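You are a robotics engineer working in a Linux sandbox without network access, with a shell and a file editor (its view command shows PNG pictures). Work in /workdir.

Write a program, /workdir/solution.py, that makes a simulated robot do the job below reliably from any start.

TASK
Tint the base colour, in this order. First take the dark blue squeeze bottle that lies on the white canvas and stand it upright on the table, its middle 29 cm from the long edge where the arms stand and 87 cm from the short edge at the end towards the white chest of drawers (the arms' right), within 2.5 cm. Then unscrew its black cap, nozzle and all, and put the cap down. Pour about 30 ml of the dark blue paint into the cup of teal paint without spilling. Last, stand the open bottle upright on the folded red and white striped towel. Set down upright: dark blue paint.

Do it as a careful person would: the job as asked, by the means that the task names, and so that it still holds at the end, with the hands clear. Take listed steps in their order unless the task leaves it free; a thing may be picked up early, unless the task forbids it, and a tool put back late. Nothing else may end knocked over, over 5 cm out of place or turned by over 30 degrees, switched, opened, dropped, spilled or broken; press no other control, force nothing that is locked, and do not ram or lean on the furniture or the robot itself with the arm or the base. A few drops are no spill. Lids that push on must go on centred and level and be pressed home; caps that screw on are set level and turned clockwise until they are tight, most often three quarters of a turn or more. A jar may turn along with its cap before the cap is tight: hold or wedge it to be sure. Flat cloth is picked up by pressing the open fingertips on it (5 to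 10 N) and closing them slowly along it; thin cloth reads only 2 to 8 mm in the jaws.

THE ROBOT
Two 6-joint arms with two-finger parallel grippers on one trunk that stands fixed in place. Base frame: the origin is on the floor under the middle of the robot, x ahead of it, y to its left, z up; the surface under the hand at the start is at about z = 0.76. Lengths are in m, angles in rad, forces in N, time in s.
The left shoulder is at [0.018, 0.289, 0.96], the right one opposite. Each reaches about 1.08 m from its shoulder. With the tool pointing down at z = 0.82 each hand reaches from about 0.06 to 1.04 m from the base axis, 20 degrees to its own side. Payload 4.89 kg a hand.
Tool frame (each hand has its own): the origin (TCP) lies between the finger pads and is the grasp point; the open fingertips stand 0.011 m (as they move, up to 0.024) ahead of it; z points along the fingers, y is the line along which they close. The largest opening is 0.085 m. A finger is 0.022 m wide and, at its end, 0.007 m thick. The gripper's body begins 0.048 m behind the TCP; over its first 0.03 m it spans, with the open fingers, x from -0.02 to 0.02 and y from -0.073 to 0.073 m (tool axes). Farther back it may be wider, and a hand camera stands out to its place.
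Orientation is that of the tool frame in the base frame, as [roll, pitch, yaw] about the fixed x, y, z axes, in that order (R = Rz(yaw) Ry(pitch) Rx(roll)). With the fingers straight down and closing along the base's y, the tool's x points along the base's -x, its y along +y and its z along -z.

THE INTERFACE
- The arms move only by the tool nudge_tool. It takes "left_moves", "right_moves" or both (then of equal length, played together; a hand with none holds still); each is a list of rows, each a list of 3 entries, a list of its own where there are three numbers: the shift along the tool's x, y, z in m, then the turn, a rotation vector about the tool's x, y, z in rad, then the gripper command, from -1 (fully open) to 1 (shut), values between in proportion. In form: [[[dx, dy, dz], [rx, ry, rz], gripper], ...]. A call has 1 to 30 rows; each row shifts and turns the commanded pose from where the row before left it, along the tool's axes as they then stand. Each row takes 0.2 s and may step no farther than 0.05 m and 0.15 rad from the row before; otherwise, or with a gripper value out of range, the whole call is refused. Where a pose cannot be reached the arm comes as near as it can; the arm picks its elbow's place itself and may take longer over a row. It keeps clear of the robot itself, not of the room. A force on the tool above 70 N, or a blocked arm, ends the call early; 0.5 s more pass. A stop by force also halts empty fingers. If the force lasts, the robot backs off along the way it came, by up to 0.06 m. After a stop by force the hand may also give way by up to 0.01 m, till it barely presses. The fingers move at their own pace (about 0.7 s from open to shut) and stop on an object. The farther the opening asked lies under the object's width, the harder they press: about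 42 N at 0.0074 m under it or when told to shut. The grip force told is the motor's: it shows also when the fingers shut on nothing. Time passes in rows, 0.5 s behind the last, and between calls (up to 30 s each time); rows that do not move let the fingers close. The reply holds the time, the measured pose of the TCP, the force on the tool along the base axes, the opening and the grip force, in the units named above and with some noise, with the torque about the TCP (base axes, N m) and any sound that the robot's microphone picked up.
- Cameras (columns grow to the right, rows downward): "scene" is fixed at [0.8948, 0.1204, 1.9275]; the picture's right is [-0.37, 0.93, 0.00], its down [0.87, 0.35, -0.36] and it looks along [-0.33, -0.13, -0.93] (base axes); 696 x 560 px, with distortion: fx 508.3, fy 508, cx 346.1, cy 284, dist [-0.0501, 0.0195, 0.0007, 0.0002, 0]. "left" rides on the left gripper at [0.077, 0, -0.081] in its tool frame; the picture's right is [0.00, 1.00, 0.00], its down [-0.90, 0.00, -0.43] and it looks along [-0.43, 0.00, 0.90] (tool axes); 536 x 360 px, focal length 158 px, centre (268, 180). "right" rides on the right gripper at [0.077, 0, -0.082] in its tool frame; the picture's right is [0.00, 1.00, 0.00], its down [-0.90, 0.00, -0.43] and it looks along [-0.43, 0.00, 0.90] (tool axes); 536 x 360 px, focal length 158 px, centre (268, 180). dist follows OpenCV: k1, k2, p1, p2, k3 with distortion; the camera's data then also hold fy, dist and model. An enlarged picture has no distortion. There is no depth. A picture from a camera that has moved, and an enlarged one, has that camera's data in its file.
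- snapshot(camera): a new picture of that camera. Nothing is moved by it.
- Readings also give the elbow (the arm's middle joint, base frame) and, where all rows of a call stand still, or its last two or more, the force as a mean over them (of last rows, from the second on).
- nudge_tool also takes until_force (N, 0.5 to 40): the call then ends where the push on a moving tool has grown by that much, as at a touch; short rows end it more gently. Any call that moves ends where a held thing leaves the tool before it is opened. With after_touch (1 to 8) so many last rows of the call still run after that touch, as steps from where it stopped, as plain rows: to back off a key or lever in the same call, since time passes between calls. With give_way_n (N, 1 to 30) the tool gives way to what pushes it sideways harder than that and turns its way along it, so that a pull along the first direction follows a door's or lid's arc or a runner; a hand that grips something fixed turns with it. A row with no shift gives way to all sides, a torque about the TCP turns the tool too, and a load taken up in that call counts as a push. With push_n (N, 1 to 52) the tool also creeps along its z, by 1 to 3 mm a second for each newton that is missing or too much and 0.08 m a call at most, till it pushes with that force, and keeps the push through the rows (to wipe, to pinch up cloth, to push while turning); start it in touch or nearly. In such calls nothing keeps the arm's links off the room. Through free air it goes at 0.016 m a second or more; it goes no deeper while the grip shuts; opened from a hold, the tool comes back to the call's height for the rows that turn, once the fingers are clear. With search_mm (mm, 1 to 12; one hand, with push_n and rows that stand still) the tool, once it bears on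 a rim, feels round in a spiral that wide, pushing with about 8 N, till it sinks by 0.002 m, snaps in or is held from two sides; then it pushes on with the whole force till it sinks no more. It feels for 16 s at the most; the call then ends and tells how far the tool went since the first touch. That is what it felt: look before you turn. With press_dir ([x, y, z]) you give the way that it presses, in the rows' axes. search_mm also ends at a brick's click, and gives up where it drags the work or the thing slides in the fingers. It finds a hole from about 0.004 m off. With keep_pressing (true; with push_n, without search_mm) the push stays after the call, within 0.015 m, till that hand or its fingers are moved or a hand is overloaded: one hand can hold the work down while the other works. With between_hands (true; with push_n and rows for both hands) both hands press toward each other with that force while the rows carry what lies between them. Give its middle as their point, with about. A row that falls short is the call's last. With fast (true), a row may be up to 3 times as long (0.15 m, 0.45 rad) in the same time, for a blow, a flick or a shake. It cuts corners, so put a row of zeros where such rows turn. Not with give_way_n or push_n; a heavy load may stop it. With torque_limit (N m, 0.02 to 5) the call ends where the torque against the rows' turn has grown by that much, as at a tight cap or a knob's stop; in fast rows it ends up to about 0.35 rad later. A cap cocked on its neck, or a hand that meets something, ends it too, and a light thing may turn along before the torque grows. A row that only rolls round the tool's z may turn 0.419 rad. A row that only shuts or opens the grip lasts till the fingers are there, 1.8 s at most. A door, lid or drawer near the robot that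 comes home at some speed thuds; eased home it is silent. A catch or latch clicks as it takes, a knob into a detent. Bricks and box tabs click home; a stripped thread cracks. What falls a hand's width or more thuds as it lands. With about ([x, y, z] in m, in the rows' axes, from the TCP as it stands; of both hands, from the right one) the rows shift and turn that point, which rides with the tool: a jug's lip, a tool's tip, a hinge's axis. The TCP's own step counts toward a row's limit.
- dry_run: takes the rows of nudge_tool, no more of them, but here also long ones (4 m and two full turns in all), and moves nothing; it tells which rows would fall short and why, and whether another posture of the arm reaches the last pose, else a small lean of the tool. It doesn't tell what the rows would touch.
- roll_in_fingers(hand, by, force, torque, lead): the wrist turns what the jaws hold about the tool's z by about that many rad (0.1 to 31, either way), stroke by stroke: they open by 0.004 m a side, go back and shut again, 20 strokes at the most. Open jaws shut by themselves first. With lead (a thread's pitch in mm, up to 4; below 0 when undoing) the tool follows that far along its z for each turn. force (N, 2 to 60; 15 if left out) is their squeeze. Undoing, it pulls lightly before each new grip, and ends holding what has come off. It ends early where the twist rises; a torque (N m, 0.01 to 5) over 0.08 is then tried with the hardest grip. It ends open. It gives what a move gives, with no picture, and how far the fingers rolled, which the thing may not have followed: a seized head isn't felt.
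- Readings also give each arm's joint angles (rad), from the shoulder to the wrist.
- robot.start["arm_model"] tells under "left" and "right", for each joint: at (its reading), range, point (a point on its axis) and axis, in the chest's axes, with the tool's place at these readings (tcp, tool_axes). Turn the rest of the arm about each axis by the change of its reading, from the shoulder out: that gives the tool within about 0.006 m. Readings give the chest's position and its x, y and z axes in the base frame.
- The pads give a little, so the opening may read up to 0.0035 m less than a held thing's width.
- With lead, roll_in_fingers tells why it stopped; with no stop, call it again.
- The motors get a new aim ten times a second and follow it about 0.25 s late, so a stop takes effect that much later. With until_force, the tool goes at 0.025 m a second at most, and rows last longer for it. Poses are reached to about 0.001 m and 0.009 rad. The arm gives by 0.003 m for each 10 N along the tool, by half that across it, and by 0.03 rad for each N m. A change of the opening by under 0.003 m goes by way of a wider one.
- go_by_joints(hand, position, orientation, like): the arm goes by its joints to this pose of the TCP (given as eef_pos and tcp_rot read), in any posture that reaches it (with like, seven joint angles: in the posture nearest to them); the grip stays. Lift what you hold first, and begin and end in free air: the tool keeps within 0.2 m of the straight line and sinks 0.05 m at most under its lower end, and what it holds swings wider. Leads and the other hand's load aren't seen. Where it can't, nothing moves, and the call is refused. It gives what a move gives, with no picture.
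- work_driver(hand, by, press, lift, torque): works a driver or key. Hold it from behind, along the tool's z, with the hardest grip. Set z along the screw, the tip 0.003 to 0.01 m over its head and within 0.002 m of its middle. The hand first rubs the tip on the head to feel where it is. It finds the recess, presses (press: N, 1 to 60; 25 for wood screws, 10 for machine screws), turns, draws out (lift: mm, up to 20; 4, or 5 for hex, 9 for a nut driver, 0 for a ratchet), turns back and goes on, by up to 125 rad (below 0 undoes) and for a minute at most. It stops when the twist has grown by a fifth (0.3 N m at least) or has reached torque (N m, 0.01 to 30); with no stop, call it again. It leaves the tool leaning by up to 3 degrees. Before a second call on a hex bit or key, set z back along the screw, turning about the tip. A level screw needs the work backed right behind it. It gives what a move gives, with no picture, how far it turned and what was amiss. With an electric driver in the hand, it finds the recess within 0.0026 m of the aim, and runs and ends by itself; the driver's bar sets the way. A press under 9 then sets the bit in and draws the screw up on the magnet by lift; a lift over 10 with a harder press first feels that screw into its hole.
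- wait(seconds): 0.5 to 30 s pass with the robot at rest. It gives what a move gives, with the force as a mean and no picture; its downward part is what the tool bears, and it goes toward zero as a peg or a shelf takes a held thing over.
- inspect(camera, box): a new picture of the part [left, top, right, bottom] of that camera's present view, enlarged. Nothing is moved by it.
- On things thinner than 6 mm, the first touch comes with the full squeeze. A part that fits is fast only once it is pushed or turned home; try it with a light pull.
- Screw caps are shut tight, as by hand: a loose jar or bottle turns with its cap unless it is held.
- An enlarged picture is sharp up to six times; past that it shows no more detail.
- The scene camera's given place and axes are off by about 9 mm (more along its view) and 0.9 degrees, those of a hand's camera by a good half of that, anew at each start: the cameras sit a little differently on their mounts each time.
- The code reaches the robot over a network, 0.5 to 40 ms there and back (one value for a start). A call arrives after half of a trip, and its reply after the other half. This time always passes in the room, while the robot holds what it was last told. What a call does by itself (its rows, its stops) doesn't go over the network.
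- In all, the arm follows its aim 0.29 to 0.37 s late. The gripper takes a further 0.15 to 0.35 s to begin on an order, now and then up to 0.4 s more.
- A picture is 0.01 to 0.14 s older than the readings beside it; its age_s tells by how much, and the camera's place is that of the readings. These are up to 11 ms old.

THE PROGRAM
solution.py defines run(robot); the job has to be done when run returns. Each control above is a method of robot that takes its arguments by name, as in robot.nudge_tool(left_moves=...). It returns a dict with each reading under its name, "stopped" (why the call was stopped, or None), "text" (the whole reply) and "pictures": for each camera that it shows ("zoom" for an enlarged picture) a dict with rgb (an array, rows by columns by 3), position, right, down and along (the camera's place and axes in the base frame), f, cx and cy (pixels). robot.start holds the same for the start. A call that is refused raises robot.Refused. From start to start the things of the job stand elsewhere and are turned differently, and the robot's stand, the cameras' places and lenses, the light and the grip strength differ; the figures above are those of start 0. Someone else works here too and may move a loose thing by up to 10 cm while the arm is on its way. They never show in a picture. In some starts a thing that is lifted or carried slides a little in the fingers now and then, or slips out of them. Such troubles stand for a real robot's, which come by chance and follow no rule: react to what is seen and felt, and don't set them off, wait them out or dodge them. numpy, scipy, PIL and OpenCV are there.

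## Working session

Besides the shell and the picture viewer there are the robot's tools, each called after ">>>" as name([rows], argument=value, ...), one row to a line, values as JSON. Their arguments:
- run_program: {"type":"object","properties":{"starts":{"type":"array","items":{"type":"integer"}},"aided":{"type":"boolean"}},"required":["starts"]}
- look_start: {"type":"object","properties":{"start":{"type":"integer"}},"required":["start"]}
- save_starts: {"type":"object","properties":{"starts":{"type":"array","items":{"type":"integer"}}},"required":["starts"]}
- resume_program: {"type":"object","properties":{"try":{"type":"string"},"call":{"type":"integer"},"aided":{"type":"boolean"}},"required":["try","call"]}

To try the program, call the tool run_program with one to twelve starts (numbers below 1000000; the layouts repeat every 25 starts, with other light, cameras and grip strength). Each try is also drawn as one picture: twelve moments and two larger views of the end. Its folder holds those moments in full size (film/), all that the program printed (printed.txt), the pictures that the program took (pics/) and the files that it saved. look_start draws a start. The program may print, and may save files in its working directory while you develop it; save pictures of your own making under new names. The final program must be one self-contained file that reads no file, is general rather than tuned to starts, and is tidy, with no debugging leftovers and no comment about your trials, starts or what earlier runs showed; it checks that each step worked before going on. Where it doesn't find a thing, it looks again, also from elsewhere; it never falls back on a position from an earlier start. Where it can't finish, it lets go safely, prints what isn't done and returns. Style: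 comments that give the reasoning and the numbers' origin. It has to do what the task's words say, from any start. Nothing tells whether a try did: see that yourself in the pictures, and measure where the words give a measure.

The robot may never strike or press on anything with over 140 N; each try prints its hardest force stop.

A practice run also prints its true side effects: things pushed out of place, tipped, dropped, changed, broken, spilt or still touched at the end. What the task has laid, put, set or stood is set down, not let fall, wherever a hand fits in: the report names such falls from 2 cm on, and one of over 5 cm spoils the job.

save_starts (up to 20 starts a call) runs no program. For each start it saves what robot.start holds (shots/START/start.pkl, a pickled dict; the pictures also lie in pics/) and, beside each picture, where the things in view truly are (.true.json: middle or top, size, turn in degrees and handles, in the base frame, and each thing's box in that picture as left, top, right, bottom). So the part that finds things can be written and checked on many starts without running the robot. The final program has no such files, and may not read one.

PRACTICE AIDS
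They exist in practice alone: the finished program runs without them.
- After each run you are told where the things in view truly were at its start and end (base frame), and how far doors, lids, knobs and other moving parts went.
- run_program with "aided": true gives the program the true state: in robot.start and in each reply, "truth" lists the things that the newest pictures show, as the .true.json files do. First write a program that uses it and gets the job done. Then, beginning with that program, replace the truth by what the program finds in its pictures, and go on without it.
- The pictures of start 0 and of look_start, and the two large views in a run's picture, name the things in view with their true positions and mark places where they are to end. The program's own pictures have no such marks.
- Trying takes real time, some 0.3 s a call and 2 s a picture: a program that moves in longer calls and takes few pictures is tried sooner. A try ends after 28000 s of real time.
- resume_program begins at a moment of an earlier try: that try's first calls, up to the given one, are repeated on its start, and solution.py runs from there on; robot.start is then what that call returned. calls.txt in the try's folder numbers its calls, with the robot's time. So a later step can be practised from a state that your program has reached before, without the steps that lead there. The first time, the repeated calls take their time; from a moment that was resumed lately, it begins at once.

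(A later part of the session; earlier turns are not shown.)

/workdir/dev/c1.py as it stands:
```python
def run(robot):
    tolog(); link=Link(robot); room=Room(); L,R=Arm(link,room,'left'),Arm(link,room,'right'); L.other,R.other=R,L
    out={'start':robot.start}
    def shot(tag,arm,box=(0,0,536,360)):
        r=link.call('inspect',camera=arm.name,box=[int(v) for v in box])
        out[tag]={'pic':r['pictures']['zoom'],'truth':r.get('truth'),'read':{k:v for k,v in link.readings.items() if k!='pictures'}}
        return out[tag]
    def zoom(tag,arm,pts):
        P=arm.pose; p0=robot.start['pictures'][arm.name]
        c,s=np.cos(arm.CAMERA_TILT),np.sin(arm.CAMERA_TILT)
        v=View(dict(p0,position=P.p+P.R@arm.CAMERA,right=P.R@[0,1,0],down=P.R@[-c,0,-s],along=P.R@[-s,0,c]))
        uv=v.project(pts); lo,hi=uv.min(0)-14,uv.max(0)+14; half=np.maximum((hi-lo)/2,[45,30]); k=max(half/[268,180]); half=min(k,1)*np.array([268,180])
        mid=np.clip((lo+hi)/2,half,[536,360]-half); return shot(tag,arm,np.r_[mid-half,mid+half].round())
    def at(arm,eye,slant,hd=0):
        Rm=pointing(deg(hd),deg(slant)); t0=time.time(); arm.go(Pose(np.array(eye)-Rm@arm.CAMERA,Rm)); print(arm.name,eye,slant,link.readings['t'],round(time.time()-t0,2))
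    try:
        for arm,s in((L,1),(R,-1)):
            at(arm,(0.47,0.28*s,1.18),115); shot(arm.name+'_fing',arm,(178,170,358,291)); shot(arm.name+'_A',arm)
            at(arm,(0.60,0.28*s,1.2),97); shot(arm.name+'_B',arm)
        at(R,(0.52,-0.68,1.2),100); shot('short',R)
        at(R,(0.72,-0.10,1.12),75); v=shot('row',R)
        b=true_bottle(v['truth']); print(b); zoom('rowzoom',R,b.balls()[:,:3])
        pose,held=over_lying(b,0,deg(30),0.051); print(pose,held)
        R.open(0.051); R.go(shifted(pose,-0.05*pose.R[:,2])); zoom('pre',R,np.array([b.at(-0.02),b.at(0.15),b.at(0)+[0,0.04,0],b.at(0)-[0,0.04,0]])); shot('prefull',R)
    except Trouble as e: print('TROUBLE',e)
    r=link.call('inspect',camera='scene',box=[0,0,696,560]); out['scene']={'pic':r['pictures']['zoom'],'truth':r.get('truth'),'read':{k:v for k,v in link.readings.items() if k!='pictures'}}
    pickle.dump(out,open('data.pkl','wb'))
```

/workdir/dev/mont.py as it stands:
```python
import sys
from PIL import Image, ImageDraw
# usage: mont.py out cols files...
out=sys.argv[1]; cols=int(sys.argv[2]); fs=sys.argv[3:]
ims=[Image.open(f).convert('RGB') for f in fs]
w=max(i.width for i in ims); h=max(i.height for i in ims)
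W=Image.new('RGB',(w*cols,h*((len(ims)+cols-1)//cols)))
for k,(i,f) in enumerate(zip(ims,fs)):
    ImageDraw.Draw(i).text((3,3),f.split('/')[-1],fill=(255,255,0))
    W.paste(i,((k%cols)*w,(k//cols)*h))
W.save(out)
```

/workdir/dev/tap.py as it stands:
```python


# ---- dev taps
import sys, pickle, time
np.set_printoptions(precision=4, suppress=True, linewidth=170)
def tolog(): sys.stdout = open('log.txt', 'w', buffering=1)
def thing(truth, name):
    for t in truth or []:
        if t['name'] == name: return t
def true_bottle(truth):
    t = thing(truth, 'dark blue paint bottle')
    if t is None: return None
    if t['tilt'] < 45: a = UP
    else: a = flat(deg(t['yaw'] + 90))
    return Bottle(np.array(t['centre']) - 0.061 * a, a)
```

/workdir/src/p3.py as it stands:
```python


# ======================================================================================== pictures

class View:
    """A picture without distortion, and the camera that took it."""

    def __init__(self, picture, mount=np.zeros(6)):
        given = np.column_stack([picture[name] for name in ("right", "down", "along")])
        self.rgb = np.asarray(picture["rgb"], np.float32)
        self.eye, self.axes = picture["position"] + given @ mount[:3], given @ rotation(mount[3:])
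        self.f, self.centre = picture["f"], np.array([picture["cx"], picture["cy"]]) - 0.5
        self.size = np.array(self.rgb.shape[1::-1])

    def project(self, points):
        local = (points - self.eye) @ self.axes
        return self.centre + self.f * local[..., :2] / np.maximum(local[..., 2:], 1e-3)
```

>>> run_program(starts=[1], aided=true)

```text
start 1: the program ran to its end; ended at 19 s after 20 calls; force stops 0; side effects: none; picture: runs/012_start1/film.png
truly, at the start (base frame, m): dark blue paint bottle middle [0.876, -0.041, 0.87], turned -92.0 degrees; table middle top [0.705, 0.05, 0.76], turned -90.0 degrees; paint cup middle [0.52, -0.274, 0.816], turned 4.0 degrees; folded tea towel middle [0.502, 0.26, 0.768], turned -84.0 degrees; teal paint bottle middle [0.874, 0.142, 0.87], turned -91.0 degrees; gold paint bottle middle [0.873, 0.097, 0.87], turned -91.0 degrees
truly, at the end (base frame, m): dark blue paint bottle middle [0.876, -0.041, 0.87], turned -92.0 degrees; table middle top [0.705, 0.05, 0.76], turned -90.0 degrees; paint cup middle [0.52, -0.274, 0.816], turned 4.0 degrees; folded tea towel middle [0.502, 0.26, 0.768], turned -84.0 degrees; dark blue paint bottle cap middle [0.933, -0.042, 0.87], turned -92.0 degrees; green paint bottle middle [0.873, 0.009, 0.87], turned -91.0 degrees; dark blue paint bottle nozzle middle [0.951, -0.043, 0.87], turned to 0.0 degrees (shut 0.0, open 180.0); green paint bottle cap middle [0.93, 0.008, 0.87], turned -91.0 degrees; green paint bottle nozzle middle [0.948, 0.007, 0.87], turned to 0.0 degrees (shut 0.0, open 180.0); cream paint bottle middle [0.874, 0.053, 0.87], turned -91.0 degrees; cream paint bottle cap middle [0.931, 0.052, 0.87], turned -91.0 degrees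; cream paint bottle nozzle middle [0.95, 0.052, 0.87], turned to 0.0 degrees (shut 0.0, open 180.0); canvas middle [0.95, 0.05, 0.83], turned -90.0 degrees; gold paint bottle middle [0.873, 0.097, 0.87], turned -91.0 degrees; gold paint bottle cap middle [0.93, 0.096, 0.87], turned -91.0 degrees; gold paint bottle nozzle middle [0.949, 0.096, 0.87], turned to -0.0 degrees (shut 0.0, open 180.0)
truly, parts that move: teal paint bottle nozzle turns from 0 (shut) to 180 (open) degrees: 0 at the start, 0 to 0 on the way, 0 at the end; gold paint bottle nozzle turns from 0 (shut) to 180 (open) degrees: -0 at the start, -0 to -0 on the way, -0 at the end; cream paint bottle nozzle turns from 0 (shut) to 180 (open) degrees: 0 at the start, 0 to 0 on the way, 0 at the end; white paint scale tare button slides from 0 (shut) to 2 (open) mm: -0 at the start, -0 to -0 on the way, -0 at the end; dark blue paint bottle nozzle turns from 0 (shut) to 180 (open) degrees: 0 at the start, 0 to 0 on the way, 0 at the end; green paint bottle nozzle turns from 0 (shut) to 180 (open) degrees: 0 at the start, 0 to 0 on the way, 0 at the end
```

```bash
cd /workdir && cat runs/012_start1/log.txt && ls runs/012_start1/pics && python3 dev/mont.py dev/v.png 3 runs/012_start1/pics/0{0[1-9],1[0-9],2*}*.png 2>&1 | tail -1
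```

```text
left (0.47, 0.28, 1.18) 115 1.7 2.64
left (0.6, 0.28, 1.2) 97 3.6 2.07
right (0.47, -0.28, 1.18) 115 5.5 2.0
right (0.6, -0.28, 1.2) 97 7.4 2.45
right (0.52, -0.68, 1.2) 100 10.9 5.28
right (0.72, -0.1, 1.12) 75 15.8 6.15
Bottle(foot=array([ 0.815 , -0.0389,  0.87  ]), axis=array([ 0.9994, -0.0349,  0.    ]))
Pose(p=array([ 0.8667, -0.0485,  0.8835]), R=array([[-0.9994,  0.0302,  0.0174],
       [ 0.0349,  0.8655,  0.4997],
       [-0.    ,  0.5   , -0.866 ]])) Bottle(foot=array([0.052 , 0.    , 0.0156]), axis=array([-1.,  0., -0.]))
000_left.json
000_left.png
000_right.json
000_right.png
000_scene.json
000_scene.png
002_zoom.json
002_zoom.png
003_zoom.json
003_zoom.png
005_zoom.json
005_zoom.png
008_zoom.json
008_zoom.png
009_zoom.json
009_zoom.png
011_zoom.json
011_zoom.png
014_zoom.json
014_zoom.png
016_zoom.json
016_zoom.png
017_zoom.json
017_zoom.png
021_zoom.json
021_zoom.png
022_zoom.json
022_zoom.png
023_zoom.json
023_zoom.png
```

View /workdir/dev/v.png

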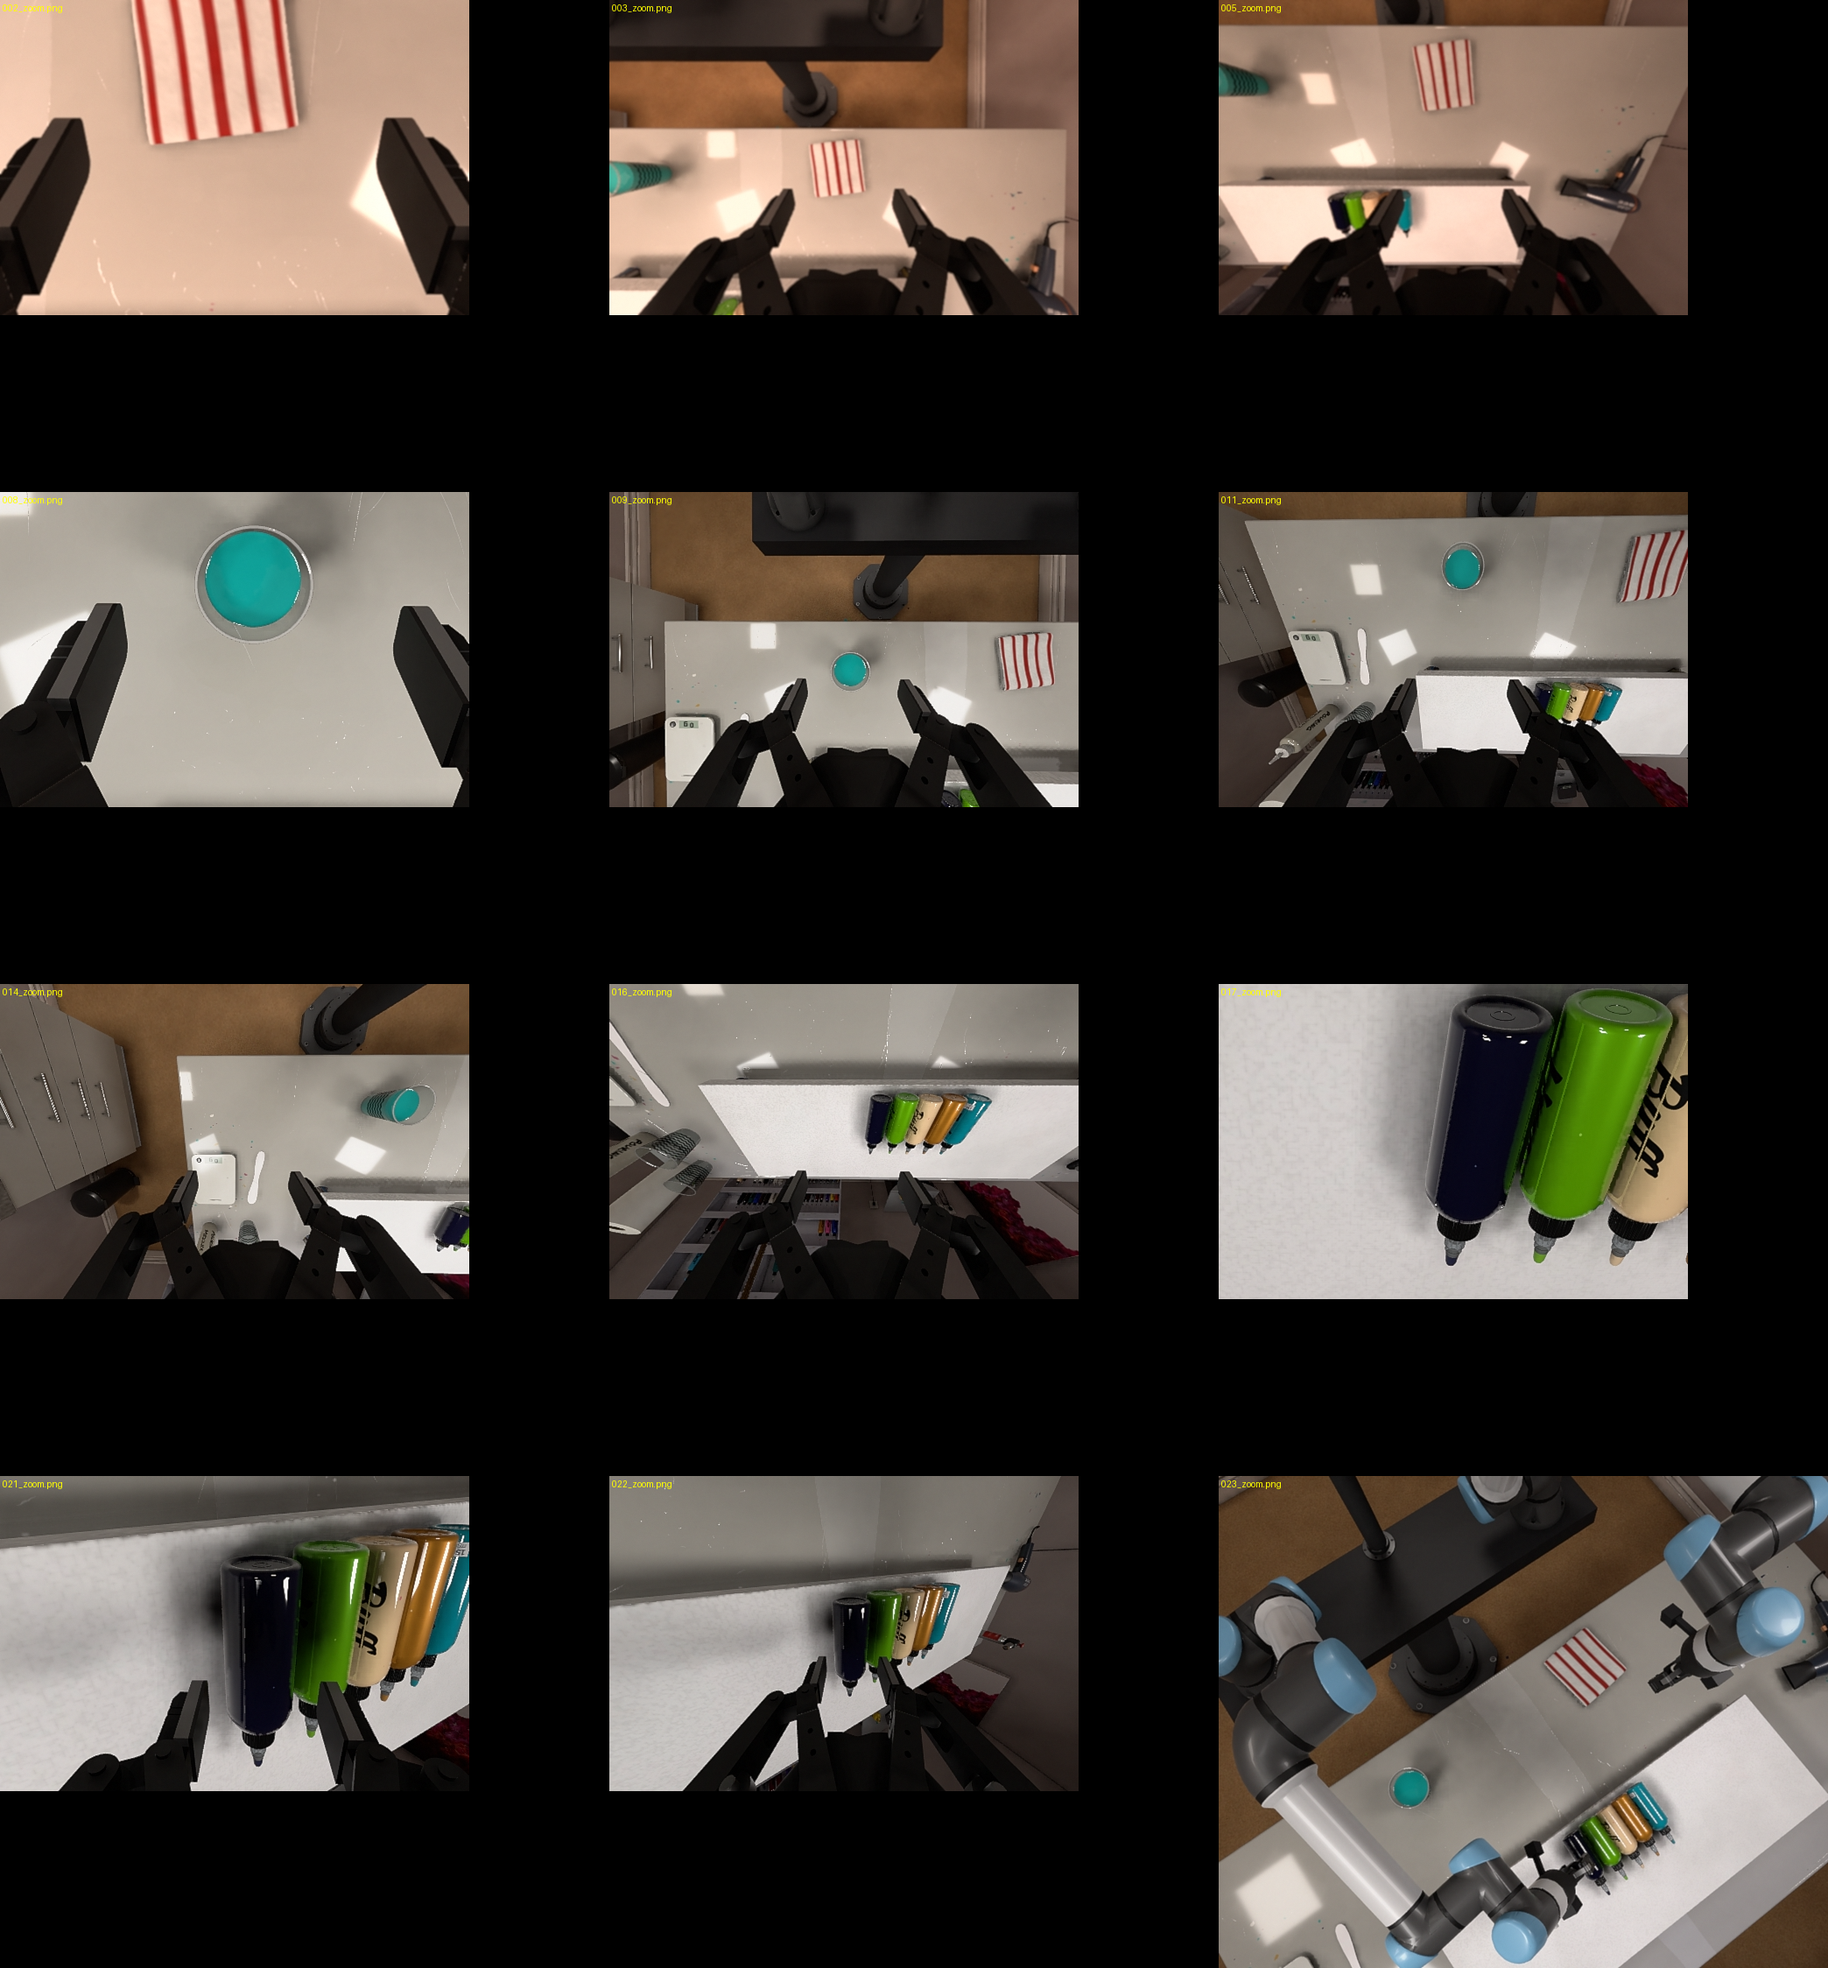

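```bash
cd /workdir && sed -i 's/(178,170,358,291)/(163,160,373,301)/' dev/c1.py && cat src/p1.py src/p2.py src/p3.py dev/tap.py dev/c1.py > solution.py
```

```text
(no output)
```

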